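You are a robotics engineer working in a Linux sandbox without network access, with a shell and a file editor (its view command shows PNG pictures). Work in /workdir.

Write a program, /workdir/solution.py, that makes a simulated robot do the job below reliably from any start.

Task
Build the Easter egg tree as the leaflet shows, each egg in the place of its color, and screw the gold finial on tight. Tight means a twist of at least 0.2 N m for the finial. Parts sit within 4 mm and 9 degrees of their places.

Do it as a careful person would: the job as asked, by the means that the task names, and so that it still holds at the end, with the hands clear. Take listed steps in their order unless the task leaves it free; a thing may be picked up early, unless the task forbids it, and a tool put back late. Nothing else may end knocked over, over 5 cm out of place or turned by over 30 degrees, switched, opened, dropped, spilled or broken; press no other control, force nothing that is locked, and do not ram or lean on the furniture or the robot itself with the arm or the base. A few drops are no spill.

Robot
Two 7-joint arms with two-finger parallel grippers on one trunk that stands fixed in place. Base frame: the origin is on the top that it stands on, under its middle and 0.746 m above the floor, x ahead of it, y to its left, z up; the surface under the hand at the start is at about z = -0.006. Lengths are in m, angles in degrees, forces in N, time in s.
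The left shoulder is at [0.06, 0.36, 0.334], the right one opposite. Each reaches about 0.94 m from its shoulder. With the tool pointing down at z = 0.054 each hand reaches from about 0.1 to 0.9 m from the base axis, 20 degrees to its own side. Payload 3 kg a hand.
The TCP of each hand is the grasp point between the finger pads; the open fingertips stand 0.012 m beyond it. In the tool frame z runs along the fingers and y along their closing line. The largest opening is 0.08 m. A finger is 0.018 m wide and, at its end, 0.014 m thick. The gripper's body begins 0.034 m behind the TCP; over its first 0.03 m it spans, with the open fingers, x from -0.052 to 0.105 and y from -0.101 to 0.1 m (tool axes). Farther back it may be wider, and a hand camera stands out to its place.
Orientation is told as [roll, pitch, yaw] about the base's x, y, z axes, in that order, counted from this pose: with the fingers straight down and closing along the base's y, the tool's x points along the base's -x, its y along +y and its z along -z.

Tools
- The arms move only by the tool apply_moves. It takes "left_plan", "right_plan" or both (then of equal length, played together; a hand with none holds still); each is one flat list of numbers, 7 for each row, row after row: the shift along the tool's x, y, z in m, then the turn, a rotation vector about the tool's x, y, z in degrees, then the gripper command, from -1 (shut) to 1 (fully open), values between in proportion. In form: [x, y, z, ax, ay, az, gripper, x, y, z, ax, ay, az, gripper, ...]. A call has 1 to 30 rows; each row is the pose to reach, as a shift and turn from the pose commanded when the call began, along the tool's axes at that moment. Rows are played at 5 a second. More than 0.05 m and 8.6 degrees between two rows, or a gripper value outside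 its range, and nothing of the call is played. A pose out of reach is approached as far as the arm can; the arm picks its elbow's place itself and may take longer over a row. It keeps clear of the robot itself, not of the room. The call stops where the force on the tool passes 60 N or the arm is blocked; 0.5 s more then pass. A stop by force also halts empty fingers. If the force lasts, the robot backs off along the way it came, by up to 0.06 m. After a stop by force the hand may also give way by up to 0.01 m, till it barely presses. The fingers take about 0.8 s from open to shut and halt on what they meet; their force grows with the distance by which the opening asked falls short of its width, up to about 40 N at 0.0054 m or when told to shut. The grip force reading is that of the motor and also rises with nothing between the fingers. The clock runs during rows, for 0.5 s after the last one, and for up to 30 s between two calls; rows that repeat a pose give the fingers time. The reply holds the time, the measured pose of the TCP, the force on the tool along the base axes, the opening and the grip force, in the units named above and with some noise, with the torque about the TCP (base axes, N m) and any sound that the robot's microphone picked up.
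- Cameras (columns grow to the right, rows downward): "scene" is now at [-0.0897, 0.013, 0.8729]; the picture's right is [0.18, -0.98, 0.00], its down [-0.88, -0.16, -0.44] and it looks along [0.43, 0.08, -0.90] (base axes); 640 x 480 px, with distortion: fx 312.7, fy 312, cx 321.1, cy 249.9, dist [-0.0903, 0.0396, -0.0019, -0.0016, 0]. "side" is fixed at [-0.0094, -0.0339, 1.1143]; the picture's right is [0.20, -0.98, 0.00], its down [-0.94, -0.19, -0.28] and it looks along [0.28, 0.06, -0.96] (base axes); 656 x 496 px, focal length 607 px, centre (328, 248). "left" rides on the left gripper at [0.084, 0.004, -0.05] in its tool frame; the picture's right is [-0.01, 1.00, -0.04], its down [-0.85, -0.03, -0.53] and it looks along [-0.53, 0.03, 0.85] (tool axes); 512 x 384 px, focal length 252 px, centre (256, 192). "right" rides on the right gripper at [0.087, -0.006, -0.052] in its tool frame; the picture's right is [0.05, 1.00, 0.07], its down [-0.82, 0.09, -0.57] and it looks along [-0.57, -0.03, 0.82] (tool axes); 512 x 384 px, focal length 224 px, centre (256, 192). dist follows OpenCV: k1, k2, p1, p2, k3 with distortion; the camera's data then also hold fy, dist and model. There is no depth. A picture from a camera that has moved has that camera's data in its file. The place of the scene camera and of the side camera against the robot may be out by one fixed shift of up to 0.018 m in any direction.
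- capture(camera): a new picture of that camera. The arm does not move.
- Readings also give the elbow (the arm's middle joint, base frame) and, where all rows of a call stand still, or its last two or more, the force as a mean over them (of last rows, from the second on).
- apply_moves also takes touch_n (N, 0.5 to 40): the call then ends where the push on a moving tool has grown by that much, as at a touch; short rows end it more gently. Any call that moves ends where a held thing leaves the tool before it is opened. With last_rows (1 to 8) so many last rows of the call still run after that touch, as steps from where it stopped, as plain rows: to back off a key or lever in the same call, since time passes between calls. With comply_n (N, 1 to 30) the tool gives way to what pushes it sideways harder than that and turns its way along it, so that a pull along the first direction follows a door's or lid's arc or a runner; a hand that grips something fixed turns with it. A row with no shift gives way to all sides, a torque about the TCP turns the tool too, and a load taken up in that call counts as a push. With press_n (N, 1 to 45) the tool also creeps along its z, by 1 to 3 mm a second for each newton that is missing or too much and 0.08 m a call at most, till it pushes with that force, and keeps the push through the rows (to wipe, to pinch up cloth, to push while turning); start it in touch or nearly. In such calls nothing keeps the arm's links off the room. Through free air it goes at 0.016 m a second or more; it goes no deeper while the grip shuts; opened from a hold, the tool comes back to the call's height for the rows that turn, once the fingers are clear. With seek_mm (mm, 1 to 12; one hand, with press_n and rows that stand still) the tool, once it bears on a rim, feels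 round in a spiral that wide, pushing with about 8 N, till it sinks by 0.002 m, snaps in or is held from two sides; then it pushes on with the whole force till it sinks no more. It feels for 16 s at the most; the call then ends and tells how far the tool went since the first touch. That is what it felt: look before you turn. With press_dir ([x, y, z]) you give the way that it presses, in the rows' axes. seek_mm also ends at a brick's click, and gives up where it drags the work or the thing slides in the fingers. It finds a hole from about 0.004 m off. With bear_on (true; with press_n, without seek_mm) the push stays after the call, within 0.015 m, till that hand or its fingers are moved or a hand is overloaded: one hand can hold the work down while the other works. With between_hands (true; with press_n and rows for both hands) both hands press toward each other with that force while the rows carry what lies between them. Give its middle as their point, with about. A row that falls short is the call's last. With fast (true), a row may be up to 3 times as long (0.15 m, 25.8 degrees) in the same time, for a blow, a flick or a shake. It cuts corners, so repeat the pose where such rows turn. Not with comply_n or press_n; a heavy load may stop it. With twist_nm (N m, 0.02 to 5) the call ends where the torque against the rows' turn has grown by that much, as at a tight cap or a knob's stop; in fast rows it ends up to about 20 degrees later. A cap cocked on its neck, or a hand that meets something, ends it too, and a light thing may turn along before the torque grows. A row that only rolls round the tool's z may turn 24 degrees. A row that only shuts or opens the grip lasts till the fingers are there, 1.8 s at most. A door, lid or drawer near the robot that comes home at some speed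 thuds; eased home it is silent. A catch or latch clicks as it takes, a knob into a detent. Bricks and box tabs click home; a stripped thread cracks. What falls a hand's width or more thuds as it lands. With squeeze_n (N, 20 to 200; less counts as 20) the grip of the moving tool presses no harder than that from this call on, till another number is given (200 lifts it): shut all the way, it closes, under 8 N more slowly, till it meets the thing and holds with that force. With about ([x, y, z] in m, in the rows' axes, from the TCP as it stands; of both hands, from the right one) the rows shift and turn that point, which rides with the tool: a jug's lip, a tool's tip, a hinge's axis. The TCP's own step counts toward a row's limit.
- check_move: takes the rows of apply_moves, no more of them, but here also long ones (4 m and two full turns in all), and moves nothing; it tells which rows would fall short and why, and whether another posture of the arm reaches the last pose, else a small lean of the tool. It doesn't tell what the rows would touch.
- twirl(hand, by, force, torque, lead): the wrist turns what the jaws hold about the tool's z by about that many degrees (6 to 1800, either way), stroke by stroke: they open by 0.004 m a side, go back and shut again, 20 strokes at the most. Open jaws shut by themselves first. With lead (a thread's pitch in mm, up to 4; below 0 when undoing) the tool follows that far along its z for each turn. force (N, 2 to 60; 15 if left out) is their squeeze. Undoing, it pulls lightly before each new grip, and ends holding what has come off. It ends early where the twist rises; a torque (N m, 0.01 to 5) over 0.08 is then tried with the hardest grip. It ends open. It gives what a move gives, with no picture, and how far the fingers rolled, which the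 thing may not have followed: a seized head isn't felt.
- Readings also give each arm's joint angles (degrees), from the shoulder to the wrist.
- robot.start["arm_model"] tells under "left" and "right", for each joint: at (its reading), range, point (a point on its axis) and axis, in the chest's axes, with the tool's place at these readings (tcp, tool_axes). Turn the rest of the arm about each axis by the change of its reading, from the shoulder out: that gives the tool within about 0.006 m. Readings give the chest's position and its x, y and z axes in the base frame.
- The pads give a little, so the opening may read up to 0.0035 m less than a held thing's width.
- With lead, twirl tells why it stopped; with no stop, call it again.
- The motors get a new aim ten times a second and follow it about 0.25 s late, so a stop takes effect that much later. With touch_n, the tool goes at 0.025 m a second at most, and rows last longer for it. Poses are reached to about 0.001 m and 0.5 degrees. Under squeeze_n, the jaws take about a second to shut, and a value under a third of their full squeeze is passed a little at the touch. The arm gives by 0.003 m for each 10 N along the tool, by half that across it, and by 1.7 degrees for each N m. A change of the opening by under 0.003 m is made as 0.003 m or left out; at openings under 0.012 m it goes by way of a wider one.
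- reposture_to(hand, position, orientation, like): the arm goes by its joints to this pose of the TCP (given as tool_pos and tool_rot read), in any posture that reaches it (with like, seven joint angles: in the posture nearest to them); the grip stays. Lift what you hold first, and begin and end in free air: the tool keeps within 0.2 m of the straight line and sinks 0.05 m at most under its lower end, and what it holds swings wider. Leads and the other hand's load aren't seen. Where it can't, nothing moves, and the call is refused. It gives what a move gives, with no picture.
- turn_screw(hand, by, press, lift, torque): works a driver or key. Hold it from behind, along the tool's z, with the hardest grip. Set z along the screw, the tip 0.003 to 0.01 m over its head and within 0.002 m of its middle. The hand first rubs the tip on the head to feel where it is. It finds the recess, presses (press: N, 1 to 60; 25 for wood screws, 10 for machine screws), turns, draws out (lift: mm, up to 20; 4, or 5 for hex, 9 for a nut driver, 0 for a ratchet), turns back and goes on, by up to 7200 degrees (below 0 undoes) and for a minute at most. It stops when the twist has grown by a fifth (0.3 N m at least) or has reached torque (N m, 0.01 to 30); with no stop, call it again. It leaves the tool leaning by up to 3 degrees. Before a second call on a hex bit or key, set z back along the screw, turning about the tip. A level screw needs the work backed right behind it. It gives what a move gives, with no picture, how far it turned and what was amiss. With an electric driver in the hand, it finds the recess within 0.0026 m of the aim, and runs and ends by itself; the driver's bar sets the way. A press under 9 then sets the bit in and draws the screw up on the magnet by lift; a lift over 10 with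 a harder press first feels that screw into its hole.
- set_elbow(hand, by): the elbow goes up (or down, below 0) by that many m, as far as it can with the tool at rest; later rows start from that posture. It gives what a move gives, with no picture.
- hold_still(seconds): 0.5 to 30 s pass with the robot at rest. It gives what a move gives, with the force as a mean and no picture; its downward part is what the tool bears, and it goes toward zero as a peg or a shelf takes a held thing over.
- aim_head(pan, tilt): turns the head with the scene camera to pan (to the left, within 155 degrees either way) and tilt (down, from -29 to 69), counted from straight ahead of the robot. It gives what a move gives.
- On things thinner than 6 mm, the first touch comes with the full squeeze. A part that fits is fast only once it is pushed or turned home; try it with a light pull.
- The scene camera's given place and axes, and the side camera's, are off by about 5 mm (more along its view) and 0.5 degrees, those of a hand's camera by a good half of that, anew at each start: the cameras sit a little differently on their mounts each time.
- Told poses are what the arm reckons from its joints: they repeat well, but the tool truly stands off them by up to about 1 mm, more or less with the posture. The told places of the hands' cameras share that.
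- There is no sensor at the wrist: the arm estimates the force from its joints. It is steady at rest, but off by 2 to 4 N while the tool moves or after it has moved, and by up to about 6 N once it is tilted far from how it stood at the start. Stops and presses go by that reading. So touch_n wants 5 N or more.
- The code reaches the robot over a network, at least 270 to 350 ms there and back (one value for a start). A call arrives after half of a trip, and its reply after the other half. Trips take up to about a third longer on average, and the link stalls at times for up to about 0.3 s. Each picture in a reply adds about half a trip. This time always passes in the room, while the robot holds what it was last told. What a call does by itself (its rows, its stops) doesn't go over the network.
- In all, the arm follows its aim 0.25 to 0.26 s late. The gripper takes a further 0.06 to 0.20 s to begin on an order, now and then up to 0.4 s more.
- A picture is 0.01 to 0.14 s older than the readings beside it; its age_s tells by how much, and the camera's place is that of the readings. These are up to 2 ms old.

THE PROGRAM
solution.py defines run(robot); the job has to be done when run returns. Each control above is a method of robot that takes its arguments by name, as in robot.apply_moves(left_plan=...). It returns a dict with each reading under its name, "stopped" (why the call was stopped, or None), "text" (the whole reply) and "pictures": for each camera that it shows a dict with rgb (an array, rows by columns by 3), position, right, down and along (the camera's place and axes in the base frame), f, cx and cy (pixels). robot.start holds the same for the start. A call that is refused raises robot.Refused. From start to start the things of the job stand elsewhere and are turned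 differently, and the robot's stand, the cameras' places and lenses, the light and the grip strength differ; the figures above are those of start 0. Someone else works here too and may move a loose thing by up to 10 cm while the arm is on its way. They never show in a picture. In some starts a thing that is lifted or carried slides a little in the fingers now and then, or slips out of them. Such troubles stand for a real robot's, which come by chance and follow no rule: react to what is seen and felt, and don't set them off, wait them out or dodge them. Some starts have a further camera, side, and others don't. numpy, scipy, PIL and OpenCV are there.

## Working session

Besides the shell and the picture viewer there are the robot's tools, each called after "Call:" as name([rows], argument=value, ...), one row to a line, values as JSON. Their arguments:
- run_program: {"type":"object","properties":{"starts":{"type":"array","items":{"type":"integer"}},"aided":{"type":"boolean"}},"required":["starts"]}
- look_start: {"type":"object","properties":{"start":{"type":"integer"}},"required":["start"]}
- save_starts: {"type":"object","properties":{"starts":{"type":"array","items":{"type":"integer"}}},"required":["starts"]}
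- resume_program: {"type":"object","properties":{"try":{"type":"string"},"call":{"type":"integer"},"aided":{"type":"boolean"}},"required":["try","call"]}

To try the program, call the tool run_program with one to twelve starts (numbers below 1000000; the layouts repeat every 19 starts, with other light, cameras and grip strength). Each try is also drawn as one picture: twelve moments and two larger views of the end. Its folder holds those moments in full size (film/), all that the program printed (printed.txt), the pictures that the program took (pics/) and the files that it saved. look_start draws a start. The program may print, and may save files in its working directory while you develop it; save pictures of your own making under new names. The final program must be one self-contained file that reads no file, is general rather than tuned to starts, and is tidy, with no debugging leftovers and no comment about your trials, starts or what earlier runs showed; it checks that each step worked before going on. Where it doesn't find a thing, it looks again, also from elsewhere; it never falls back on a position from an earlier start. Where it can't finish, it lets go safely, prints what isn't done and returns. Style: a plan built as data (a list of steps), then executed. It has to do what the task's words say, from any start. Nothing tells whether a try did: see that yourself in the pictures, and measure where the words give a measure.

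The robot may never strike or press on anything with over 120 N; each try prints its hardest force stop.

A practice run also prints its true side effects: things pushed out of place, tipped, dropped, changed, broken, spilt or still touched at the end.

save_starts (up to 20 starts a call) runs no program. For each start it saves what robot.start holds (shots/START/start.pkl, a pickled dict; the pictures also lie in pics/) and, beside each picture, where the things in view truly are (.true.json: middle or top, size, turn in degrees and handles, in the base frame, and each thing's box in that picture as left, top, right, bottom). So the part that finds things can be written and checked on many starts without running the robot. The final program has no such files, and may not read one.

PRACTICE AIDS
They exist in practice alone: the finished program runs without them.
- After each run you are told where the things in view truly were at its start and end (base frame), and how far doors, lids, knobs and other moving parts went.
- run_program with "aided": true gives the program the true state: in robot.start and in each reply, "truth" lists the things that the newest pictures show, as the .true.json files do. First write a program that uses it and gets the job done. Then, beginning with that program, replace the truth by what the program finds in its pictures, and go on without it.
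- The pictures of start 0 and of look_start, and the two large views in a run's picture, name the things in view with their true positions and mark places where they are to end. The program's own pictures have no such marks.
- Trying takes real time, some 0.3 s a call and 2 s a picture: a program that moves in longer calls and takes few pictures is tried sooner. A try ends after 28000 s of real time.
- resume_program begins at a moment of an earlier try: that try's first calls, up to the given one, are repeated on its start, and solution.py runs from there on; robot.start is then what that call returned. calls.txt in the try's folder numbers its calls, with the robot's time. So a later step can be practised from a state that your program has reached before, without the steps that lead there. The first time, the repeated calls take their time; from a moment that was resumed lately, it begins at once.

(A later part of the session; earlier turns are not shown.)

```bash
cd /workdir && cat src/p5_bench.py src/p6_eyes.py
```

```text
# ---------------------------------------------------------------- the bench

WHITE, WOOD, GOLD = np.zeros(2), 0.13 * level(36)[:2], 0.3 * level(46)[:2]


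@dataclass(eq=False)
class Thing:
    name: str
    shape: Shape
    colour: np.ndarray = None
    pose: Pose = None
    state: str = "lost"  # or "loose", "held", "built", "gone"

    @property
    def kind(self):
        return self.shape.kind

    @property
    def upright(self):
        return self.pose.z[2] > 0.95

    def balls(self):
        return placed(self.pose, self.shape.balls)


class Bench:
    """What is known of the work place. The furniture is kept clear of by its distance from the mat."""

    SHEET = np.array([0.42, 0.30])
    TABLE = np.array([(-0.44, -0.61), (0.395, 0.62)])

    def __init__(self, kit, mat):
        self.sheet = mat @ Pose(turn(EY, -60) @ turn(EZ, -90), (0.183, 0, -0.004))
        self.things = []
        self.surveyed = False
        self.lay_out(kit, mat)

    def lay_out(self, kit, mat):
        self.kit, self.mat, self.half_mat = kit, mat, np.array(Kit.MAT) * kit.mm * (0.5, 0.5, 1)
        self.stand = Thing("stand", kit.stand, pose=mat @ Pose(p=35 * kit.mm * EX), state="built")

    def ground(self):
        half = self.half_mat
        plates = [Box((-0.13, side * 0.26, -0.03), (0.14, side * 0.46, 0)) for side in (-1, 1)]
        return Obstacles([Box((-1, -1, -1), (1, 2, -half[2]), self.mat), Box(-half, half * (1, 1, 0), self.mat), *plates])

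    def furniture(self):
        mm, (_, right), (far, _) = self.kit.mm, *self.TABLE
        boxes = [Box(low, high, self.mat) for low, high in (
            ((far, -1, -1), (1, 2, 2)), ((-1, -1, -1), (1, right, 2)),
            ((far - 0.225, -1, 0.645), (1, 2, 2)), ((far - 0.095, -1, 0.545), (1, 2, 2)))]
        doubt = 0 if self.surveyed else 0.02
        wide, high = self.SHEET * (0.5, 1) + (2 * doubt, 0)
        boxes.append(Box((-wide, -0.004, -0.12), (wide, high, doubt), self.sheet))
        rim = [(-wide, 0, -0.003), (-wide, high, -0.003), (wide, high, -0.003), (wide, 0, -0.003)]
        balls = [placed(self.sheet, chain(a, b, 0.005, 0.01)) for a, b in zip(rim, rim[1:])]
        holders = [chain((-85, y, 6), (145, y, 6), 6, 7) for y in (205, 287)]
        holders += [(-115, y, 5, 6) for y in (-105, -35, 35, 105)]
        holders += [(x, y, 6, 4.5) for x in (23, 102) for y in (-182, -246, -310, -374)]
        return Obstacles(boxes, balls + [placed(self.mat, np.vstack(holders) * mm)])

    def having(self, *states):
        return [thing for thing in [self.stand, *self.things] if thing.state in states]

    def balls(self, without=()):
        return np.vstack([NO_BALLS] + [thing.balls() for thing in self.having("loose", "built") if thing not in without])

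    def obstacles(self, without=(), ground=True):
        found = self.furniture() + Obstacles(balls=[self.balls(without)]) + (self.ground() if ground else Obstacles())
        if not self.surveyed:
            found += Obstacles(balls=[swollen(self.stand.balls(), 0.02)])
        if not self.surveyed or self.having("lost"):
            found += Obstacles([Box((-1, -1, -1), (1, 1, 0.05), self.mat)])
        return found

    def floor(self, points):
        """The height of the mat or the table under each point."""
        half = self.half_mat
        return self.mat.p[2] - half[2] * (np.abs(self.mat.local(points)[..., :2]) > half[:2]).any(-1)

    def move_tree(self, stand_pose):
        change = stand_pose @ self.stand.pose.inv
        for thing in self.having("built"):
            thing.pose = change @ thing.pose


# ---------------------------------------------------------------- telling what the pictures show

class Finder:
    """Finds and measures things in pictures, and keeps the bench's record up to date."""

    SURE = 0.38  # the support from which a thing counts as seen

    def __init__(self, bench, robot_balls):
        self.bench, self.robot_balls = bench, robot_balls

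    def hiders(self, without=()):
        return np.vstack([self.robot_balls, self.bench.balls(without)])

    def views_of(self, point, pictures, without=(), count=4):
        """The nearest of the pictures that have a point in plain view."""
        hiders, point = self.hiders(without), point[None]
        clear = [picture for picture in pictures
                 if picture.sees(picture.project(point))[0] and not hidden_by(hiders, picture.pose.p, point)[0]]
        return sorted(clear, key=lambda picture: length(picture.pose.p - point[0]))[:count]

    def fit(self, thing, pictures, spread, guess=None, pivot=None):
        return fit(thing.shape, guess or thing.pose, pictures, spread, thing.colour, self.hiders([thing]), pivot)

    def measure_mat(self, pictures):
        """Gives the kit its size, and the mat and the stand their places; tells whether that worked."""
        bench = self.bench
        colour = np.median(tint(blend(pictures, lattice(bench.mat, (-0.12, -0.35), (0.12, 0.35), 0.01))[0]), axis=(0, 1))
        best, kit = Fit(bench.mat), bench.kit
        for scale in (0.96, 0.92, 1.0, 1.04, 0.88):
            found = best
            for spread in leeway((12, 12, 6), (0, 0, 1), 0.02), leeway(3, (0, 0, 0.4), 0.006):
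                found = fit(Kit(scale).mat, found.pose, pictures, spread, colour)
                scale *= found.stretch
            if found.support > best.support:
                best, kit = found, Kit(scale)
        bench.lay_out(kit, best.pose)
        stand = self.fit(bench.stand, pictures, leeway((4, 4, 2), 0))
        bench.mat.p[2], bench.stand.pose = stand.pose.p[2], stand.pose
        return min(best.support, stand.support) > self.SURE

    def read_leaflet(self, pictures):
        """From the view from above: for each branch, its heading and the colours at its two ends. None if unread."""
        sheet, cell, drawn_at, shrink = self.bench.sheet, 0.8 * MM, np.array([0.103, 0.047]), 0.284 * MM
        low = drawn_at - (0.13, 0.06)
        colours, _ = blend(self.views_of(sheet((*drawn_at, 0)), pictures, count=5), lattice(sheet, low, 2 * drawn_at - low, cell))
        colours = cv2.GaussianBlur(colours, (0, 0), 1.5)
        tints, cells = tint(colours / np.percentile(colours, 80)), np.indices(colours.shape[:2]).transpose(1, 2, 0)
        vivid = np.minimum(length(tints), 0.15)

        def shown(image, offsets):
            return np.array([resample(image, (cells + offset[:2] * shrink / cell)[..., ::-1], cv2.INTER_LINEAR,
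                                      cv2.BORDER_CONSTANT) for offset in offsets])

        between = np.vstack([circle(4, phase) for phase in (0.35, 0.5, 0.65)])
        disc = shown(colours.mean(-1), between * 88).mean(0) - shown(colours.mean(-1), between * 68).mean(0)
        middle = np.unravel_index(np.argmax(disc), disc.shape)
        if disc[middle] < 0.3 * np.percentile(colours, 80):
            return None
        self.bench.sheet = sheet.shifted(sheet.x * (low[0] + middle[0] * cell - drawn_at[0]))
        layouts = [[first + 90 * (k % 2) for k in range(len(Kit.PEG_RADII))] for first in (0, 90)]
        dots = [[end * radius * level(yaw) for radius, yaw in zip(Kit.PEG_RADII, yaws) for end in (1, -1)] for yaws in layouts]
        clearness = [shown(vivid, offsets)[:, middle[0], middle[1]] for offsets in dots]
        best = int(np.argmax(np.mean(clearness, axis=1)))
        if clearness[best].min() < 0.05:
            return None
        return list(zip(layouts[best], shown(tints, dots[best])[:, middle[0], middle[1]].reshape(-1, 2, 2)))

    def round_spots(self, pictures, height):
        """(centre, pictures of it, tint) for each round outline that no known thing accounts for."""
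        bench, radius = self.bench, self.bench.kit.bead.radius
        centres = lattice(bench.mat, *bench.TABLE, 2.5 * MM)
        centres[..., 2] = bench.floor(centres) + height * bench.kit.mm
        score = roundness(pictures, centres, radius)
        peaks = (score == cv2.dilate(score, np.ones((13, 13)))) & (score > 0.15)
        found = centres[peaks][np.argsort(-score[peaks])]
        found = found[(Obstacles(balls=[bench.balls()]).gap(found) > 0.4 * radius) & (box_gap(bench.furniture().boxes, found) > -0.015)]
        views = [self.views_of(centre, pictures) for centre in found[:60]]
        return [(centre, seen, ball_colour(seen, centre, radius)) for centre, seen in zip(found, views) if seen]

    def recognise(self, shape, centre, views, colour, without=()):
        """The way of standing or lying in which a round shape fits best at a spot."""
        hiders = self.hiders(without)

        def lying(yaw, lean):
            guess = Pose(turn(EZ, yaw) @ turn(EY, lean), centre) @ Pose(p=-shape.waist * EZ)
            return fit(shape, guess, views, leeway((3, 3, 2), (10, 10, 20)), colour, hiders)

        standing = fit(shape, Pose(p=centre - shape.waist * EZ), views, leeway((3, 3, 2.5), 0), colour, hiders)
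        best = max((lying(yaw, 95) for yaw in range(0, 180 if shape.kind == "bead" else 360, 45)), key=Fit.evidence)
        best = max([best] + [lying(heading(best.pose.z) + flip, 60) for flip in (0, 180)], key=Fit.evidence)
        if abs(best.pose.z[2]) > 0.8 and standing.evidence() > 0.6 * best.evidence():
            return standing
        return max(standing, best, key=Fit.evidence)

    def find_branches(self, spots, pictures):
        """A branch shows as white round ends and a white round middle."""
        ends = [centre for centre, _, colour in spots if length(colour) < 0.06]
        for thing in [thing for thing in self.bench.having("lost") if thing.kind == "branch"]:
            radius, fits = thing.shape.peg[0], []
            for a, b in itertools.combinations(ends, 2):
                middles = [middle for middle, span in (((a + b) / 2, 2), (a, 1), (b, 1)) if abs(length(b - a) - span * radius) < 8 * MM]
                for middle in middles:
                    guess, views = Pose(turn(EZ, heading(b - a)), middle), self.views_of(middle, pictures, count=5)
                    bar = guess(np.linspace(-radius * EX, radius * EX, 16))
                    if views and np.mean(length(tint(blend(views, bar)[0])) < 0.05) > 0.7:
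                        fits += [self.fit(thing, views, leeway((3, 3, 5), (6, 3, 2)), guess @ Pose(turn(EX, roll)), guess)
                                 for roll in (0, 180)]
            found = max(fits, key=Fit.evidence, default=None)
            if found and found.support > self.SURE + 0.1:
                thing.pose, thing.state = found.pose, "loose"

    def find_round_things(self, spots):
        things = [thing for thing in self.bench.things if thing.kind != "branch"]
        lost = [thing for thing in things if thing.state == "lost"]
        taken, wanted = Obstacles(balls=[self.bench.balls()]), list(lost)
        merits, fits, furniture = np.zeros((len(lost), len(spots))), {}, self.bench.furniture().boxes
        for k, (centre, views, colour) in enumerate(spots):
            alike = [thing for thing in things if hue_gap(thing.colour, colour) < 28 and length(colour) > 0.3 * length(thing.colour)]
            if not set(alike) & set(wanted) or taken.gap(centre[None])[0] < 6 * MM:
                continue
            fits[k] = {shape: self.recognise(shape, centre, views, colour) for shape in {thing.shape for thing in alike}}
            shape, best = max(fits[k].items(), key=lambda pair: pair[1].evidence())
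            in_furniture = (box_gap(furniture, best.pose(shape.balls[:, :3])) - shape.balls[:, 3]).min() < -6 * MM
            if best.support > self.SURE and best.evidence() > 12 and not in_furniture:
                taken += Obstacles(balls=[placed(best.pose, shape.balls)])
                match = next((thing for thing in wanted if thing in alike and thing.shape is shape), None)
                wanted = [thing for thing in wanted if thing is not match]
                evidence = np.array([fits[k][thing.shape].evidence() if thing in alike else 0 for thing in lost])
                merits[:, k] = evidence * (evidence > 0.6 * best.evidence()) * evidence / best.evidence()
        for row, k in zip(*linear_sum_assignment(-merits)):
            if merits[row, k] > 0:
                thing, found = lost[row], fits[k][lost[row].shape]
                thing.pose = found.pose
                if found.evidence() > 25 and np.sum(found.by_view > self.SURE) > 1:
                    thing.state, thing.colour = "loose", spots[k][2]

    def find_lost(self, pictures, heights=(16,)):
        """Looks for all lost things in these pictures, their middles so many mm above the floor."""
        for height in heights:
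            if self.bench.having("lost"):
                spots = self.round_spots(pictures, height)
                self.find_branches(spots, pictures)
                self.find_round_things(spots)
        return not self.bench.having("lost")

    def look_again(self, thing, picture):
        """Measures a loose thing anew; it is lost if the picture does not show it. Tells whether it is still there."""
        degrees = 1 if thing.kind == "branch" else 0 if thing.upright else (0.7, 0.7, 3)
        found = self.fit(thing, [picture], leeway((3, 3, 0.8), degrees))
        if found.support > self.SURE:
            thing.pose = found.pose
        else:
            thing.state = "lost"
        return thing.state == "loose"

    def check_neighbours(self, thing, picture):
        """Notices when things near this one are no longer where they were."""
        for other in self.bench.having("loose"):
            if other is not thing and length(other.pose.p - picture.pose.p) < 0.25 and self.views_of(other.pose.p, [picture], [other]):
                found = self.fit(other, [picture], leeway(2, 1))
                if found.count > 40 and found.support < 0.25:
                    other.state = "lost"

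    def in_hand(self, thing, picture, tool):
        """Measures how a thing sits in the fingers, and blanks it out of the picture. Tells whether it was made out."""
        pivot = Pose(tool.R, tool.p if thing.kind == "branch" else thing.pose(thing.shape.waist * EZ))
        colour = None if thing.kind == "branch" else thing.colour
        found = fit(thing.shape, thing.pose, [picture], leeway((1, 0.3, 0.7), (0.4, 0.7, 0.4)), colour, pivot=pivot)
        spread = leeway((2.5, 0.4, 2.5), (1, 4, 0.5) if thing.kind == "branch" else (2, 7, 2))
        pitches = (-16, -6, 0, 6, 16) if thing.kind == "branch" else (-42, -21, 0, 21, 42)
        guesses = [thing.pose.turned_about(pivot.p, turn(tool.y, pitch)).shifted(tool.R @ (x, 0, z) * MM)
                   for pitch in pitches for x, z in ((0, 0), (5, 0), (-5, 0), (0, 5))]
        guesses.append(tool @ squared(thing.shape, tool.inv @ thing.pose))
        slid = max((fit(thing.shape, guess, [picture], spread, colour, pivot=pivot) for guess in guesses), key=Fit.evidence)
        if slid.support > found.support + 0.06:
            found = slid
        if found.support > self.SURE:
            thing.pose = found.pose
        for _, piece in thing.shape.pieces:
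            points = thing.pose(piece)
            picture.cover(points[picture.pose.local(points)[:, 2] > 0.01])
        return found.support > self.SURE

# ---------------------------------------------------------------- looking

def cheapest(options, *judges, near_enough=0.6):
    """The best (cost, result) among (cost, details...) options. Each judge in turn gives a further (cost, result) or None."""
    queue = sorted((cost, k, 0, None) for k, (cost, *_) in enumerate(options))
    while queue and np.isfinite(queue[0][0]):
        cost, k, stage, result = heapq.heappop(queue)
        if stage == len(judges):
            return cost + near_enough, result
        verdict = judges[stage](*options[k][1:])
        if verdict:
            heapq.heappush(queue, (cost + verdict[0] - near_enough * (stage + 1 == len(judges)), k, stage + 1, verdict[1]))
    return None


class Eyes:
    """Brings the cameras to where they see what is needed."""

    SIGHT = unit((0, -0.17, 1))
    SHEET_VIEWS = (  # the point on the sheet, distance, yaw, slope, roll
        ((-0.06, 0.17), 0.24, -35, 42, 0), ((0, 0.16), 0.34, 0, 50, -65), ((0.1, 0.08), 0.19, 10, 50, 0),
        ((0.04, 0.19), 0.2, 35, 35, 0), ((0, 0.16), 0.3, 0, 50, 65))
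    SWEEP = ((-0.24, 0.1), (-0.16, 0.27), (-0.12, 0.42), (0.12, 0.42), (0.16, 0.27), (0.08, 0.12))  # on one side of the mat
    OUTSKIRTS = ((-0.35, 0.15), (-0.28, 0.54), (0, 0.54), (0.3, 0.5), (0.32, 0.28))

    def __init__(self, robot, arms):
        self.robot, self.arms = robot, arms
        self.bench = self.finder = None
        self.whites = {}

    def capture(self, arm):
        data = self.robot.capture(camera=arm.side)["pictures"][arm.side]
        tool = told_camera(data) @ arm.told_mount.inv
        picture = Picture(data, tool @ arm.mount, arm.side)
        picture.white = self.whites.get(arm.side, picture.white)
        arm.tool = tool
        for box in Hand.fingers(arm.width) + arm.hand.body[:1]:
            picture.cover(tool(box.corners))
        return picture

    def aiming(self, arm, point, distance, yaw, slope, roll=0.0):
        """The tool's pose from which its camera has a point well in view."""
        sight = arm.mount.R @ self.SIGHT
        R = tool_axes(yaw, slope - np.degrees(np.arcsin(sight[2]))) @ turn(sight, roll)
        return Pose(R, point - R @ (arm.mount.p + distance * sight))

    def view_from(self, point, options):
        """Goes to the best of these (cost, arm, pose) vantages and gives a list of the picture from there; empty if there is none."""
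        obstacles = self.bench.obstacles()

        def judge(arm, pose):
            if arm.hand_gaps(*stacked([pose]), obstacles, arm.width, arm.load).min() < 0.015:
                return None
            eye = pose(arm.mount.p)
            line = np.linspace(eye, point + 0.04 * unit(eye - point), 12)
            hidden = (obstacles + arm.robot_obstacles()).gap(line).min() < 0.008
            found = arm.posture_for([pose], obstacles)
            return found and (found[0] + 3 * hidden, (arm, pose, found[1]))

        for _ in range(3):
            best = cheapest(options, judge)
            if best is None:
                break
            arm, pose, q = best[1]
            try:
                arm.travel(q)
                return [self.capture(arm)]
            except Trouble as trouble:
                print("Looking from elsewhere:", trouble)
                options = [option for option in options if option[1] is not arm or option[2].angle_to(pose) > 25]
        return []

    def look_at(self, point, distance, slope=65, yaw=None, arms=None):
        """A picture of a point, about so far off and so steeply down, and along yaw if that is given."""
        options = []
        for arm in arms or self.arms:
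            aside = 0.8 * max(0.0, -arm.sign * point[1] / 0.2) + 0.3 * arm.parked
            for turned, steeper, farther in itertools.product(range(-180, 180, 20), (0, -15, 15, 30), (0, 0.06, 0.14)):
                cost = aside + abs(steeper) / 25 + farther * 12 + (abs(turned) / 400 if yaw is None else abs(turned) / 20)
                options.append((cost, arm, self.aiming(arm, point, distance + farther, (yaw or 0) + turned, slope + steeper)))
        return self.view_from(point, options)

    def find_mat(self):
        kit = Kit(0.96)
        for pan, tilt in (None, None), (0, 62), (15, 55), (-15, 55):
            if pan is not None:
                self.robot.aim_head(pan=pan, tilt=tilt)
            data = self.robot.capture(camera="scene")["pictures"]["scene"]
            mat, contrast = locate_mat(Picture(data, told_camera(data), "scene"), np.array(Kit.MAT[:2]) * kit.mm)
            if contrast > 0.05:
                self.bench = Bench(kit, mat)
                self.finder = Finder(self.bench, swollen(fixed_parts(self.arms), -0.01))
                for arm in self.arms:
                    arm.surroundings = self.bench.obstacles
                return
        raise Trouble("the mat is not in sight")

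    def sheet_pictures(self, arm):
        sheet, pictures = self.bench.sheet, []
        for at, distance, yaw, slope, roll in self.SHEET_VIEWS:
            point = sheet((*at, 0))
            options = [(4 * (1 - share) + steeper / 20 + farther * 15, arm,
                        self.aiming(arm, point, distance + farther, heading(-sheet.z) + share * yaw, slope + steeper, share * roll))
                       for share in (1, 0.8, 0.6) for steeper in (0, 8, 16) for farther in (0, 0.04, 0.08)]
            pictures += self.view_from(point, options)
        return pictures

    def sweep(self, arm, spots, distance=0.3):
        return [picture for x, y in spots for picture in self.look_at(self.bench.mat((x, arm.sign * y, 0)), distance, 70, arms=[arm])]

    def round_tree(self, arm, height, distance, slope, yaws):
        point, ahead = self.bench.stand.pose(height * EZ), heading(self.bench.mat.x)
        return [picture for yaw in yaws for picture in self.look_at(point, distance, slope, ahead - arm.sign * yaw, [arm])]

    def survey(self):
        """Looks over the bench, learns how the hand cameras sit, and measures the kit. Gives the pictures."""
        self.find_mat()
        bench, pictures = self.bench, []
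        for distance in 0.3, 0.24:
            for arm in self.arms[::-1]:
                pictures += self.sweep(arm, self.SWEEP, distance) + self.sheet_pictures(arm)
                pictures += self.round_tree(arm, 0.16, 0.16, 45, (20, 70))
            corrections, doubts, bench.sheet = calibrate(pictures, bench.sheet, bench.SHEET)
            if max(doubts.values()) < 0.3 * MM:
                break
        else:
            raise Trouble("the hand cameras do not see enough of the leaflet")
        paper = lattice(bench.sheet, (-0.17, 0.02), (0.17, 0.28), 6 * MM)
        for arm in self.arms:
            own = [picture for picture in pictures if picture.name == arm.side]
            arm.mount, self.whites[arm.side] = arm.mount.nudged(corrections[arm.side]), paper_white(own, paper)
            for picture in own:
                picture.pose, picture.white = picture.pose.nudged(corrections[arm.side]), self.whites[arm.side]
        if not self.finder.measure_mat(pictures):
            pictures += [picture for arm in self.arms for picture in self.sweep(arm, self.SWEEP, 0.22)]
            if not self.finder.measure_mat(pictures):
                raise Trouble("the stand is not found on the mat")
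        return pictures

    def read_leaflet(self, pictures):
        for yaw in 0, 30, -30, None:
            layout = self.finder.read_leaflet(pictures)
            if layout:
                self.bench.surveyed = True
                return layout
            if yaw is not None:
                pictures = self.look_at(self.bench.sheet((0.1, 0.05, 0)), 0.2, 55, heading(-self.bench.sheet.z) + yaw)
        raise Trouble("the leaflet cannot be read")

    def further_looks(self):
        """Lists of new pictures: of where lost things were last seen or glimpsed, and of ever more of the bench."""
        sweeps = [lambda arm: self.sweep(arm, self.SWEEP, 0.25), lambda arm: self.sweep(arm, self.OUTSKIRTS),
                  lambda arm: self.round_tree(arm, 0.02, 0.28, 40, (0, 50, 100))]
        sweeps, visited = list(itertools.product(sweeps, sorted(self.arms, key=lambda arm: arm.parked))), []
        while True:
            hints = [np.r_[thing.pose.p[:2], self.bench.mat.p[2]] for thing in self.bench.having("lost") if thing.pose]
            hints = [hint for hint in hints if all(length(hint - other) > 0.02 for other in visited)]
            if hints and len(visited) < 8:
                visited.append(hints[0])
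                for yaws in (-40, 40), (-120, 120):
                    yield [picture for yaw in yaws for picture in self.look_at(hints[0], 0.26, 70, yaw)]
            elif sweeps:
                sweep, arm = sweeps.pop(0)
                yield sweep(arm)
            else:
                return

    def search(self):
        """Looks on till all lost things are found. What stays unseen is given up."""
        pictures = []
        if self.bench.having("lost"):
            for more in self.further_looks():
                pictures += more
                if pictures and self.finder.find_lost(pictures, (16, 28, 42)):
                    return
        for thing in self.bench.having("lost"):
            print(f"A {thing.name} is nowhere to be seen.")
            thing.state = "gone"
```

```bash
cd /workdir && cat dev/a4.py dev/mc.py dev/st.py dev/sum.sh dev/lg.sh; ls runs/036_start23; cat runs/036_start23/printed.txt
```

```text
from dev.st import *
B=load_state('033_start4/state_585.pkl'); bench=B.bench
egg=[t for t in bench.things if t.name=='blue egg' and t.state=='loose'][0]
print(egg.pose.p,egg.pose.z,'mat',bench.mat.local(egg.pose.p),bench.half_mat,'sheet',bench.sheet.local(egg.pose.p),'floor',bench.floor(egg.pose.p), egg.shape.depth_below(egg.pose.R))
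around=bench.obstacles([egg],ground=False); ground=bench.ground()
G=grips(egg.shape,egg.pose,True); print(len(G))
for arm in B.arms:
    n=0
    for c,g,w in G:
        R,p=stacked([g]); bg=arm.hand.body_gap(R,p,ground)[0]; fg=arm.hand.finger_gap(R,p,ground,w+14*MM)[0]; h=arm.hand_gaps(R,p,around,w+6.5*MM)[0]
        if h[0]>0.0038 and h[1]>0.0008 and bg>0.002:
            n+=1
            if fg>-0.004: print(arm.side,'%.1f'%c,'yaw %.0f tilt %.0f'%(heading(g.y)-90,np.degrees(np.arcsin(g.x[2]))),np.round([g.p[2],w,bg,fg,*h[:2]],4),(arm.posture_for([g],around+ground) or [None])[0])
    print(n)
print(B.planner.to_take(egg))
"""where can a round thing not be gripped with the tree complete?"""
from dev.st import *
B=load_state(sys.argv[1]); bench=B.bench; rng=np.random.default_rng(int(sys.argv[2]))
egg=[t for t in bench.things if t.kind=='egg' and t.state=='loose'][0]
for t in bench.having('loose'):
    if t is not egg: t.state='gone'
robot=Obstacles(balls=[fixed_parts(B.arms)]); out=[]; t0=time.time()
while len(out)<int(sys.argv[3]):
    p=bench.mat((rng.uniform(-0.27,0.27),rng.uniform(-0.5,0.5),0)); p[2]=bench.floor(p); tip=rng.random()<0.7
    R=turn(EZ,rng.uniform(0,360))@turn(EY,100*tip); pose=resting(egg.shape,p,R).pose; b=placed(pose,egg.shape.balls)
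    g=((bench.furniture()+robot+Obstacles(balls=[bench.balls([egg])])).gap(b[:,:3])-b[:,3]).min()
    big=((Obstacles(bench.furniture().boxes)+robot+Obstacles(balls=[bench.balls([egg])])).gap(b[:,:3])-b[:,3]).min()
    if g<0.002 or big>0.07 or (bench.ground().gap(b[:,:3])-b[:,3]).min()<-0.003: continue
    egg.pose=pose; t=time.time(); r=B.planner.to_take(egg); out.append((*p[:2],tip,r[0] if r else 99,heading(pose.z),time.time()-t))
out=np.array(out); print('unreachable',np.mean(out[:,3]==99),'lying',np.mean(out[out[:,2]==1,3]==99),'time',out[:,5].mean(),out[:,5].max())
im=np.full((700,1200,3),255,np.uint8); px=lambda p:(int(600-p[1]*1000),int(700-p[0]*1000))
for b in np.vstack([bench.balls([egg]),robot.balls[robot.balls[:,2]<0.1],bench.furniture().balls]): cv2.circle(im,px(b),int(b[3]*1000),(200,200,200),-1)
cv2.polylines(im,[np.array([px(bench.mat(bench.half_mat*(x,y,0))) for x,y in((1,1),(1,-1),(-1,-1),(-1,1))])],True,(0,0,0))
for o in out:
    c=(0,0,255) if o[3]==99 else (0,160,255) if o[3]>8 else (0,160,0); cv2.circle(im,px(o),4,c,-1)
    if o[2]: cv2.line(im,px(o),px(o[:2]+0.012*level(o[4])[:2]),c,2)
cv2.imwrite('/tmp/a.png',im)
"""load a saved Builder state offline"""
import pickle,time,glob,sys,os
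for f in sorted(glob.glob('/workdir/src/p*.py')): exec(compile(open(f).read(),f,'exec'))
np.set_printoptions(suppress=True,linewidth=200,precision=3)
def load_state(path):
    class U(pickle.Unpickler):
        def persistent_load(s,n): return eval(n,globals())
    B=U(open('/workdir/runs/'+path,'rb')).load()
    for a in B.arms: a.failures=getattr(a,'failures',[])
    return B
def shots(run): return pickle.load(open('/workdir/runs/%s/shots.pkl'%run,'rb'))['shots']
class Rb: pass
def shot(B,s):
    rb=Rb(); B.eyes.robot=rb; rb.capture=lambda camera:{'pictures':{camera:s['data']}}
    a=B.arms[SIDES.index(s['cam'])]; a.width=s['width']; p=B.eyes.capture(a); p.truth=s['truth']; p.tool=a.tool; return p
#!/bin/sh
for d in runs/$1*; do echo $d; awk '/^[0-9]+ /{n=$1} /PRINT|==== (done|FAIL)|REFUSED|heard|Error/{print n": "$0}' $d/log.txt | sed 's/, /,/g; s/==== //' | cut -c1-${2:-170}; done
#!/bin/sh
# usage: lg.sh run from_call to_call  (all lines between)
awk -v a=$2 -v b=$3 '/^[0-9]+ /{n=$1} n>=a && n<=b' runs/$1*/log.txt | sed 's/, /,/g' | cut -c1-${4:-200}
calls.txt
film
film.png
log.txt
pics
printed.txt
shots.pkl
solution.py
state_121.pkl
state_146.pkl
state_169.pkl
state_196.pkl
state_218.pkl
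state_242.pkl
state_263.pkl
state_307.pkl
state_335.pkl
state_475.pkl
state_497.pkl
state_529.pkl
state_556.pkl
state_583.pkl
state_610.pkl
state_631.pkl
state_65.pkl
state_658.pkl
state_683.pkl
To screw the finial on tight: the part has left the left hand.
The finial takes 0.46 N m after 5.6 turns.
To set the blue egg on the short branch: the blue egg is out of the hands' reach.
To set the blue egg on the short branch: the blue egg is out of the hands' reach.
To set the blue egg on the short branch: the blue egg is out of the hands' reach.
To set the blue egg on the short branch: the blue egg is out of the hands' reach.
Not done: set the blue egg on the short branch
wall 1575 robot 1430 calls 694 rss 491
```

```bash
cd /workdir && cat src/p3_shapes.py | sed -n 1,160p; dev/sum.sh 036_start23; dev/lg.sh 036_start23 350 392 230
```

```text
# ---------------------------------------------------------------- the kit's shapes

def circle(count, phase=0.0):
    angles = (np.arange(count) + phase) * 2 * np.pi / count
    return np.stack([np.cos(angles), np.sin(angles), np.zeros(count)], 1)


def lathe(profile, at=(0, 0, 0), count=48):
    """Points on a round body, from (radius, height) pairs."""
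    return np.vstack([circle(count) * radius + height * EZ for radius, height in profile]) + at


def rounded(profile, count=30):
    profile = np.array(profile, float)
    run = np.r_[0, np.cumsum(length(np.diff(profile, axis=0)))]
    return CubicSpline(run, profile)(np.linspace(0, run[-1], count))


OUTLINE, PALE, DARK = 0, 1, -1


def ring_mark(radius, height, normal, sense, beyond, count):
    """A circular edge on a surface with this (outward, upward) normal: rows of point, direction, normal and what lies beyond."""
    around = circle(count)
    return np.c_[around * radius + height * EZ, sense * np.cross(EZ, around), unit(around * normal[0] + normal[1] * EZ),
                 np.full(count, beyond)]


def square_mark(half, height, facing):
    """The rim of a square hole."""
    return np.array([[*((out + along * share) * half + height * EZ), *(-facing * along), *(facing * EZ), DARK]
                     for out, along in zip(circle(4), circle(4, 1)) for share in np.linspace(-0.6, 0.6, 4)])


def ball_ring(radius, height, size, count, at=(0, 0, 0)):
    return np.c_[circle(count) * radius + height * EZ + at, np.full(count, size)]


class Shape:
    """A rigid form: convex pieces in layers from back to front, edges on its surface, and balls that fill it."""

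    def __init__(self, kind, layers, marks, balls, unit_length, peg=(0, 0, 0)):
        self.kind = kind
        self.pieces = [(rank, piece * unit_length) for rank, layer in enumerate(layers) for piece in layer]
        self.marks = np.vstack([np.zeros((0, 10)), *marks]) * np.repeat([unit_length, 1], [3, 7])
        self.balls = np.vstack([NO_BALLS, *balls]) * unit_length
        self.skin = np.vstack([piece for _, piece in self.pieces])
        self.reach, self.radius, self.top = self.skin.max(0)
        self.foot = -self.skin[:, 2].min()
        self.waist = self.skin[self.skin[:, 1] > 0.99 * self.radius, 2].mean()
        self.peg = np.array(peg) * unit_length

    def depth_below(self, R):
        """How far the shape reaches under its origin when it is turned like this."""
        return -(self.skin @ R[2]).min()

    def edges(self, picture, pose, spacing=2.5):
        """The edges in view: points on the shape, their pixels, outward normals there, and their sorts."""
        seen = picture.pose.inv @ pose
        hulls = [(rank, Hull(piece, seen, picture)) for rank, piece in self.pieces]
        hulls = [(rank, hull) for rank, hull in hulls if len(hull.corners) > 2]
        groups = [(rank, hull, *hull.spread(spacing), OUTLINE) for rank, hull in hulls]
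        points, along, normals, sorts = np.split(self.marks, [3, 6, 9], axis=1)
        facing = (unit(seen.inv.p - points) * normals).sum(1) > 0.3
        step = unit(picture.project(pose(points + 1e-4 * along)) - picture.project(pose(points)))
        groups.append((0.5, None, points[facing], step[facing, ::-1] * [-1, 1], sorts[facing, 0]))
        found = []
        for rank, own, points, normals, sorts in groups:
            uv = picture.project(pose(points))
            keep = picture.sees(uv)
            for other_rank, other in hulls:
                if other is not own and other_rank >= rank:
                    keep &= other.outside(uv) > 1.0
            found.append(np.c_[points, uv, normals, np.full(len(uv), sorts)][keep])
        found = np.vstack(found)
        return found[:, :3], found[:, 3:5], found[:, 5:7], found[:, 7]


def squared(shape, hold):
    """A shape's pose in the tool's axes, once the fingers have pressed it straight and to their middle."""
    axis = hold.x if shape.kind == "branch" else hold.z
    turned = Pose(swing(axis, axis * (1, 0, 1))) @ hold
    return Pose(turned.R, turned.p * (1, 0, 1))


class Hull:
    """The outline of a convex piece in a picture."""

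    def __init__(self, piece, seen, picture):
        local = seen(piece)
        ahead = local[:, 2] > 0.015
        uv = picture.centre + picture.f * local[ahead, :2] / local[ahead, 2:]
        order = cv2.convexHull(uv.astype(np.float32), returnPoints=False).ravel() if len(uv) > 2 else []
        self.points, self.depths, self.corners = piece[ahead][order], local[ahead, 2][order], uv[order]
        self.sides = np.roll(self.corners, -1, 0) - self.corners
        self.normals = unit(self.sides[:, ::-1] * [1, -1])

    def outside(self, uv):
        return (uv @ self.normals.T - (self.corners * self.normals).sum(1)).max(1)

    def spread(self, spacing):
        lengths = length(self.sides)
        run = np.cumsum(lengths)
        at = np.arange(spacing / 2, run[-1], max(spacing, run[-1] / 600))
        side = np.searchsorted(run, at)
        after = (side + 1) % len(run)
        rest = (run[side] - at) / lengths[side]
        weights = np.stack([rest / self.depths[side], (1 - rest) / self.depths[after]])[..., None]
        return (weights[0] * self.points[side] + weights[1] * self.points[after]) / weights.sum(0), self.normals[side]


class Kit:
    """The parts' forms, drawn in mm, at the size that the kit is found to have."""

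    MAT = (331.5, 822.4, 8)
    PEG_RADII = (126.7, 103.9, 76.55, 56.25)
    COLLAR, PITCH, POST, STUD, BAR, PEG = 48, 38, 198, 208, 10, 10
    EGG = ((10.3, -16), (13.9, -10), (15.6, -4), (15.9, 2), (15.2, 9), (12.4, 17), (8.7, 23), (3.5, 27.4), (0, 28.6))
    BEAD = ((9.3, -14), (13.5, -8), (15.3, 0), (13.5, 8), (9.3, 14))
    FINIAL = ((15, 8.3), (14, 15), (10.6, 21), (6.5, 25), (0, 28.5))

    def __init__(self, scale):
        self.scale, self.mm = scale, scale * MM
        corner = np.array(self.MAT[:2]) / 2
        sheet = [(x, y, 0) for x in np.linspace(-1, 1, 15) * corner[0] for y in np.linspace(-1, 1, 35) * corner[1]]
        self.mat = Shape("mat", [[np.array(sheet)]], [], [], self.mm)
        self.stand = self.draw_stand()
        self.branches = [self.draw_branch(radius) for radius in self.PEG_RADII]
        egg = rounded(self.EGG)
        stripes = [ring_mark(np.interp(z, *egg.T[::-1]), z, (1, z / 35), sense, PALE, 30)
                   for z, sense in ((-1, -1), (1.8, 1), (7, -1), (9.8, 1))]
        self.egg = Shape("egg", [[lathe(egg)]], stripes + [ring_mark(3.3, -16, (0, -1), 1, DARK, 12)],
                         [[(0, 0, -1, 15.6), (0, 0, 6, 15.3), (0, 0, 16, 12.3)]], self.mm)
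        self.bead = Shape("bead", [[lathe(rounded(self.BEAD))]],
                          [ring_mark(6.55, 14 * up, (0, up), -up, DARK, 24) for up in (-1, 1)], [[(0, 0, 0, 15.5)]], self.mm)
        self.finial = Shape("finial", [[lathe([(12.1, -18), (15, -14), *rounded(self.FINIAL, 18)])]],
                            [ring_mark(4.9, -18, (0, -1), 1, DARK, 14)], [[(0, 0, -5, 15.5), (0, 0, 4, 15), (0, 0, 12, 14.8)]], self.mm)

    def draw_stand(self):
        section = np.array([out * 4.95 + np.cross(EZ, out) * aside for out in circle(4) for aside in (-4, 4)])
        post = [section + height * EZ for height in np.linspace(self.COLLAR, self.POST - 4, 12)]
        layers = [[lathe([(78.1, 0), (78.1, 15.5), (70.9, 23.4)], count=96)], [lathe([(16.8, 34), (16.8, self.COLLAR)])],
                  [np.vstack(post + [0.78 * section + self.POST * EZ])],
                  [lathe([(3.85, self.POST), (3.85, self.STUD - 1.2), (2.85, self.STUD)])]]
        balls = [ball_ring(radius, height, 12, int(radius * 0.55)) for radius, height in ((67, 11), (53, 15), (38, 18), (23, 21))]
        balls += [chain((0, 0, 20), (0, 0, 33), 18), chain((0, 0, 50), (0, 0, 202), 6.6)]
        return Shape("stand", layers, [], balls, self.mm)

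    def draw_branch(self, radius):
        top, ends = self.BAR / 2, [(-radius, 0, 0), (radius, 0, 0)]
        bar = np.array(list(itertools.product(np.linspace(-radius, radius, 25), (-9.1, 9.1), (-top, top))))
        discs = [lathe([(size, -top), (size, top)], at) for size, at in zip((14.1, 14.1, 16.1), [*ends, (0, 0, 0)])]
        pegs = [lathe([(3, top), (3, top + self.PEG - 1.5), (2.1, top + self.PEG)], at, 24) for at in ends]
        balls = [chain((-radius, aside, 0), (radius, aside, 0), 6, 7) for aside in (-3.7, 3.7)]
        balls += [ball_ring(size, 0, 6, 9, at) for size, at in zip((8.6, 8.6, 10), [*ends, (0, 0, 0)])]
        balls += [chain(at + 7 * EZ, at + 12 * EZ, 3.4) for at in ends]
        holes = [square_mark(5.4, up * top, up) for up in (-1, 1)]
        return Shape("branch", [[bar, *discs], pegs], holes, balls, self.mm, peg=(radius, 0, top))
runs/036_start23
121: done clear the ground round the stand 137s 
146: done thread on the longest branch 38s ERR [0.2,-0.7,-0.5] tilt 0/0 yaw -83.4/97.0
167: 167 319.8 apply r [0.4032,0.0968,0.1785] [-0.1,1.3,-105.0] F [-2.1,-0.5,1.5] 0.02 w 0.0438  ['heard: thud']
169: done thread a bead on the longest branch 30s ERR [1.3,0.4,-0.5] tilt 0/0
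196: done thread on the long branch 42s ERR [0.9,0.4,-1.3] tilt 0/0 yaw 6.0/-174.0
218: done thread a bead on the long branch 36s ERR [-0.3,0.6,-0.2] tilt 0/0
242: done thread on the short branch 40s ERR [0.2,0.5,-0.5] tilt 0/0 yaw -83.8/-84.0
263: done thread a bead on the short branch 34s ERR [-0.1,-0.8,-0.8] tilt 0/180
307: done thread on the shortest branch 80s ERR [-1.0,-0.0,-0.8] tilt 0/0 yaw 6.0/-174.0
335: done thread a bead on the shortest branch 50s ERR [0.1,-0.2,-0.8] tilt 0/0
380: PRINT To screw the finial on tight: the part has left the left hand.
463: PRINT The finial takes 0.46 N m after 5.6 turns.
475: done screw the finial on tight 607s 
497: done set the blue egg on the longest branch 41s ERR [-0.4,0.1,-0.0] tilt 0/0
529: done set the pink egg on the longest branch 54s ERR [-0.9,0.1,-0.3] tilt 0/0
556: done set the green egg on the long branch 45s ERR [-0.7,1.0,0.1] tilt 0/0
583: done set the yellow egg on the long branch 56s ERR [0.3,0.5,1.0] tilt 0/0
610: done set the pink egg on the short branch 44s ERR [-0.9,-0.0,-0.4] tilt 0/0
631: PRINT To set the blue egg on the short branch: the blue egg is out of the hands' reach.
631: PRINT To set the blue egg on the short branch: the blue egg is out of the hands' reach.
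631: PRINT To set the blue egg on the short branch: the blue egg is out of the hands' reach.
631: PRINT To set the blue egg on the short branch: the blue egg is out of the hands' reach.
631: FAILED set the blue egg on the short branch 33s 
658: done set the yellow egg on the shortest branch 50s ERR [-0.4,0.3,0.1] tilt 0/0
683: done set the green egg on the shortest branch 50s ERR [0.4,0.4,-0.0] tilt 0/0
691: done look the tree over 10s 
693: PRINT Not done: set the blue egg on the short branch
694: PRINT wall 1575 robot 1430 calls 694 rss 491
350 633.8 apply l [0.2368,-0.071,0.0228] [0.4,-30.2,87.8] F [-2.3,-1.2,2.0] -0.13 w 0.0285  
351 635.7 apply l [0.2357,-0.0973,0.0842] [-0.1,-30.1,88.4] F [-1.5,-0.7,1.4] -0.18 w 0.0285  
352 638.6 repos l [0.2384,-0.0626,0.1208] [-20.3,-32.1,121.3] F [-1.6,-0.1,0.0] -0.09 w 0.0285 [55,25,18,118,-20,76,-159] 
353 640.4 repos l [0.2435,-0.0268,0.159] [-40.5,-21.2,151.2] F [-1.6,-0.9,0.2] -0.23 w 0.0285 [49,21,24,120,-23,86,-130] 
354 641.8 repos l [0.247,0.0143,0.0894] [-50.6,-26.3,160.4] F [-0.3,-1.0,1.3] 0.03 w 0.0285 [52,32,18,118,-23,88,-126] 
355 643.6 repos l [0.2701,-0.0547,0.0928] [-56.4,0.6,180.0] F [-2.1,0.0,1.3] -0.13 w 0.0285 [55,42,18,100,-25,97,-95] 
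356 645.4 repos l [0.2884,-0.1099,0.0976] [-52.5,28.4,-160.6] F [-1.5,0.4,-0.1] -0.11 w 0.0285 [58,51,17,82,-26,106,-64] 
357 647.3 repos l [0.2676,-0.1466,0.0661] [-37.6,45.0,-124.8] F [-1.0,-2.1,0.7] -0.04 w 0.0285 [54,62,24,68,-22,111,-27] 
358 649.2 repos l [0.2762,-0.1949,0.0692] [-0.1,52.3,-75.3] F [0.8,-1.9,0.1] 0.06 w 0.0285 [59,72,24,46,-22,117,3] 
359 capture left #83
    in hand True sup 0.86/0.88 d [-0.0,-0.0,0.5] [-0.0,-0.1,-0.0]  0.2s
  seat [266.5,-157.2,25.0] goal [265.0,-151.5,19.6]
360 651.8 apply l [0.2664,-0.1575,0.0389] [-0.2,52.2,-75.4] F [-0.8,0.8,-0.4] 0.03 w 0.0285  
361 652.9 apply l [0.2665,-0.1573,0.0385] [-0.2,52.2,-74.9] F [-0.5,-0.1,0.6] 0.02 w 0.0285  
362 653.9 apply l [0.2663,-0.1572,0.0394] [0.6,52.2,-74.3] F [-1.9,-0.9,-0.8] -0.22 w 0.0285  
363 656.8 apply l [0.2662,-0.1571,0.0248] [0.6,52.2,-74.3] F [-2.5,-1.1,1.8] -0.14 w 0.0285  ['touch']
364 657.9 apply l [0.2662,-0.157,0.0248] [0.5,52.2,-74.9] F [-4.5,-2.8,5.9] -0.13 w 0.0285  
365 659.3 apply l [0.2666,-0.1568,0.0236] [0.4,52.2,-74.9] F [-3.0,-0.8,1.8] -0.16 w 0.0435  
366 661.2 apply l [0.2791,-0.2026,0.0602] [0.3,52.1,-74.9] F [-1.8,-0.3,-1.2] -0.17 w 0.0435  
367 capture left #84
  to_take finial  (0.67,'left',[266.5,-156.6,24.1],'tilt 0') 0.1s
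368 663.1 apply l [0.2789,-0.2023,0.0602] [0.4,52.2,-74.9] F [-1.9,-0.3,-1.3] -0.18 w 0.0435  
369 666.2 repos l [0.2983,-0.2027,0.0619] [12.9,40.3,-55.8] F [-1.4,-1.6,1.0] -0.1 w 0.0435 [57,63,19,62,-19,100,16] 
370 668.2 repos l [0.2789,-0.1848,0.0646] [18.0,19.2,-34.2] F [-1.5,-1.9,1.4] -0.16 w 0.0435 [58,43,13,94,-14,70,40] 
371 669.3 repos l [0.2772,-0.182,0.0671] [17.9,19.1,-34.1] F [-1.5,-1.8,0.0] -0.2 w 0.0435 [58,42,13,95,-14,70,40] 
372 672.0 repos l [0.368,-0.1792,0.0935] [-11.6,-19.1,-35.1] F [-2.4,-1.2,1.5] -0.07 w 0.0435 [49,30,9,126,-11,3,30] 
373 674.1 repos l [0.2658,-0.1567,0.0928] [0.1,-0.2,0.3] F [0.3,-0.3,1.0] -0.15 w 0.0435 [58,24,10,126,-8,31,74] 
374 capture left #85
    fit pink egg sup 0.91 n 76 d [-0.6,-0.5,1.1] 0.3
    fit finial sup 0.80 n 65 d [0.3,1.3,0.0] 0.0
375 678.0 apply l [0.2668,-0.1557,0.038] [0.1,-0.2,0.1] F [-2.4,-0.2,3.5] -0.01 w 0.0435  
376 679.4 apply l [0.2665,-0.1556,0.0245] [0.0,-0.2,0.1] F [-2.3,-1.2,3.8] -0.14 w 0.0435  
377 capture left #86
    fit finial sup 0.85 n 122 d [-0.4,-0.6,0.3] 0.0
378 681.6 apply l [0.2665,-0.1556,0.024] [0.0,-0.2,0.1] F [-1.0,-0.3,1.7] -0.17 w 0.0294  
379 683.6 apply l [0.2664,-0.1553,0.0929] [-0.1,-0.3,0.1] F [-1.1,-1.3,1.7] -0.23 w 0.0134  ['stopped in row 6 (left hand): the held thing left the tool; the commanded pose is now the measured one']
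380 685.5 hold_ r [0.437,-0.3201,0.3346] [-0.2,-0.2,6.1] F [0.5,1.1,2.0] 0.01 w 0.0442  
PRINT To screw the finial on tight: the part has left the left hand.
381 687.9 repos l [0.259,-0.1633,0.1839] [-0.1,4.6,-40.0] F [-1.5,-1.8,2.0] -0.14 w 0.0 [56,16,14,121,-2,48,30] 
382 capture left #87
383 690.9 repos l [0.2663,-0.157,0.0927] [0.2,0.0,0.1] F [-0.1,0.0,2.0] -0.02 w 0.0 [58,24,10,126,-8,31,74] 
384 693.4 repos l [0.4601,0.2898,0.341] [0.1,0.0,12.3] F [-0.5,-0.9,1.7] -0.13 w 0.0 [10,-25,0,143,0,62,22] 
385 695.0 repos l [0.4348,0.413,0.3341] [-0.1,0.0,8.1] F [-0.9,-1.7,2.1] -0.15 w 0.0 [-8,-30,0,148,0,62,0] 
386 696.9 repos r [0.291,-0.121,0.1897] [-0.3,18.1,39.9] F [-1.4,-1.0,1.7] -0.01 w 0.0442 [35,-14,11,154,5,57,2] 
387 capture right #88
  find_lost True 0.4s [('finial','loose',[267.6,-149.7,19.0],'')]
  to_take finial  (0.98,'left',[267.6,-149.7,23.3],'tilt 0') 0.3s
388 699.8 apply l [0.4352,0.4127,0.3342] [0.0,0.0,8.2] F [-0.2,-2.3,1.7] -0.09 w 0.0432  
389 701.7 repos r [0.4373,-0.3206,0.3349] [-0.1,-0.1,6.0] F [-0.9,0.3,0.5] -0.06 w 0.0442 [6,-30,0,148,0,62,0] 
390 703.6 repos l [0.4178,0.2814,0.3439] [1.8,-0.9,13.9] F [-1.4,1.5,0.7] -0.14 w 0.0432 [9,-33,4,149,0,64,26] 
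391 706.5 repos l [0.2676,-0.15,0.0923] [0.0,-0.2,29.9] F [-1.0,0.4,0.8] -0.09 w 0.0432 [59,24,8,127,-7,30,103] 
392 capture left #89
    fit pink egg sup 0.92 n 93 d [-0.6,-1.2,1.6] 0.3
    fit finial sup 0.76 n 66 d [0.3,0.2,1.0] 0.0
```

View /workdir/runs/036_start23/film.png

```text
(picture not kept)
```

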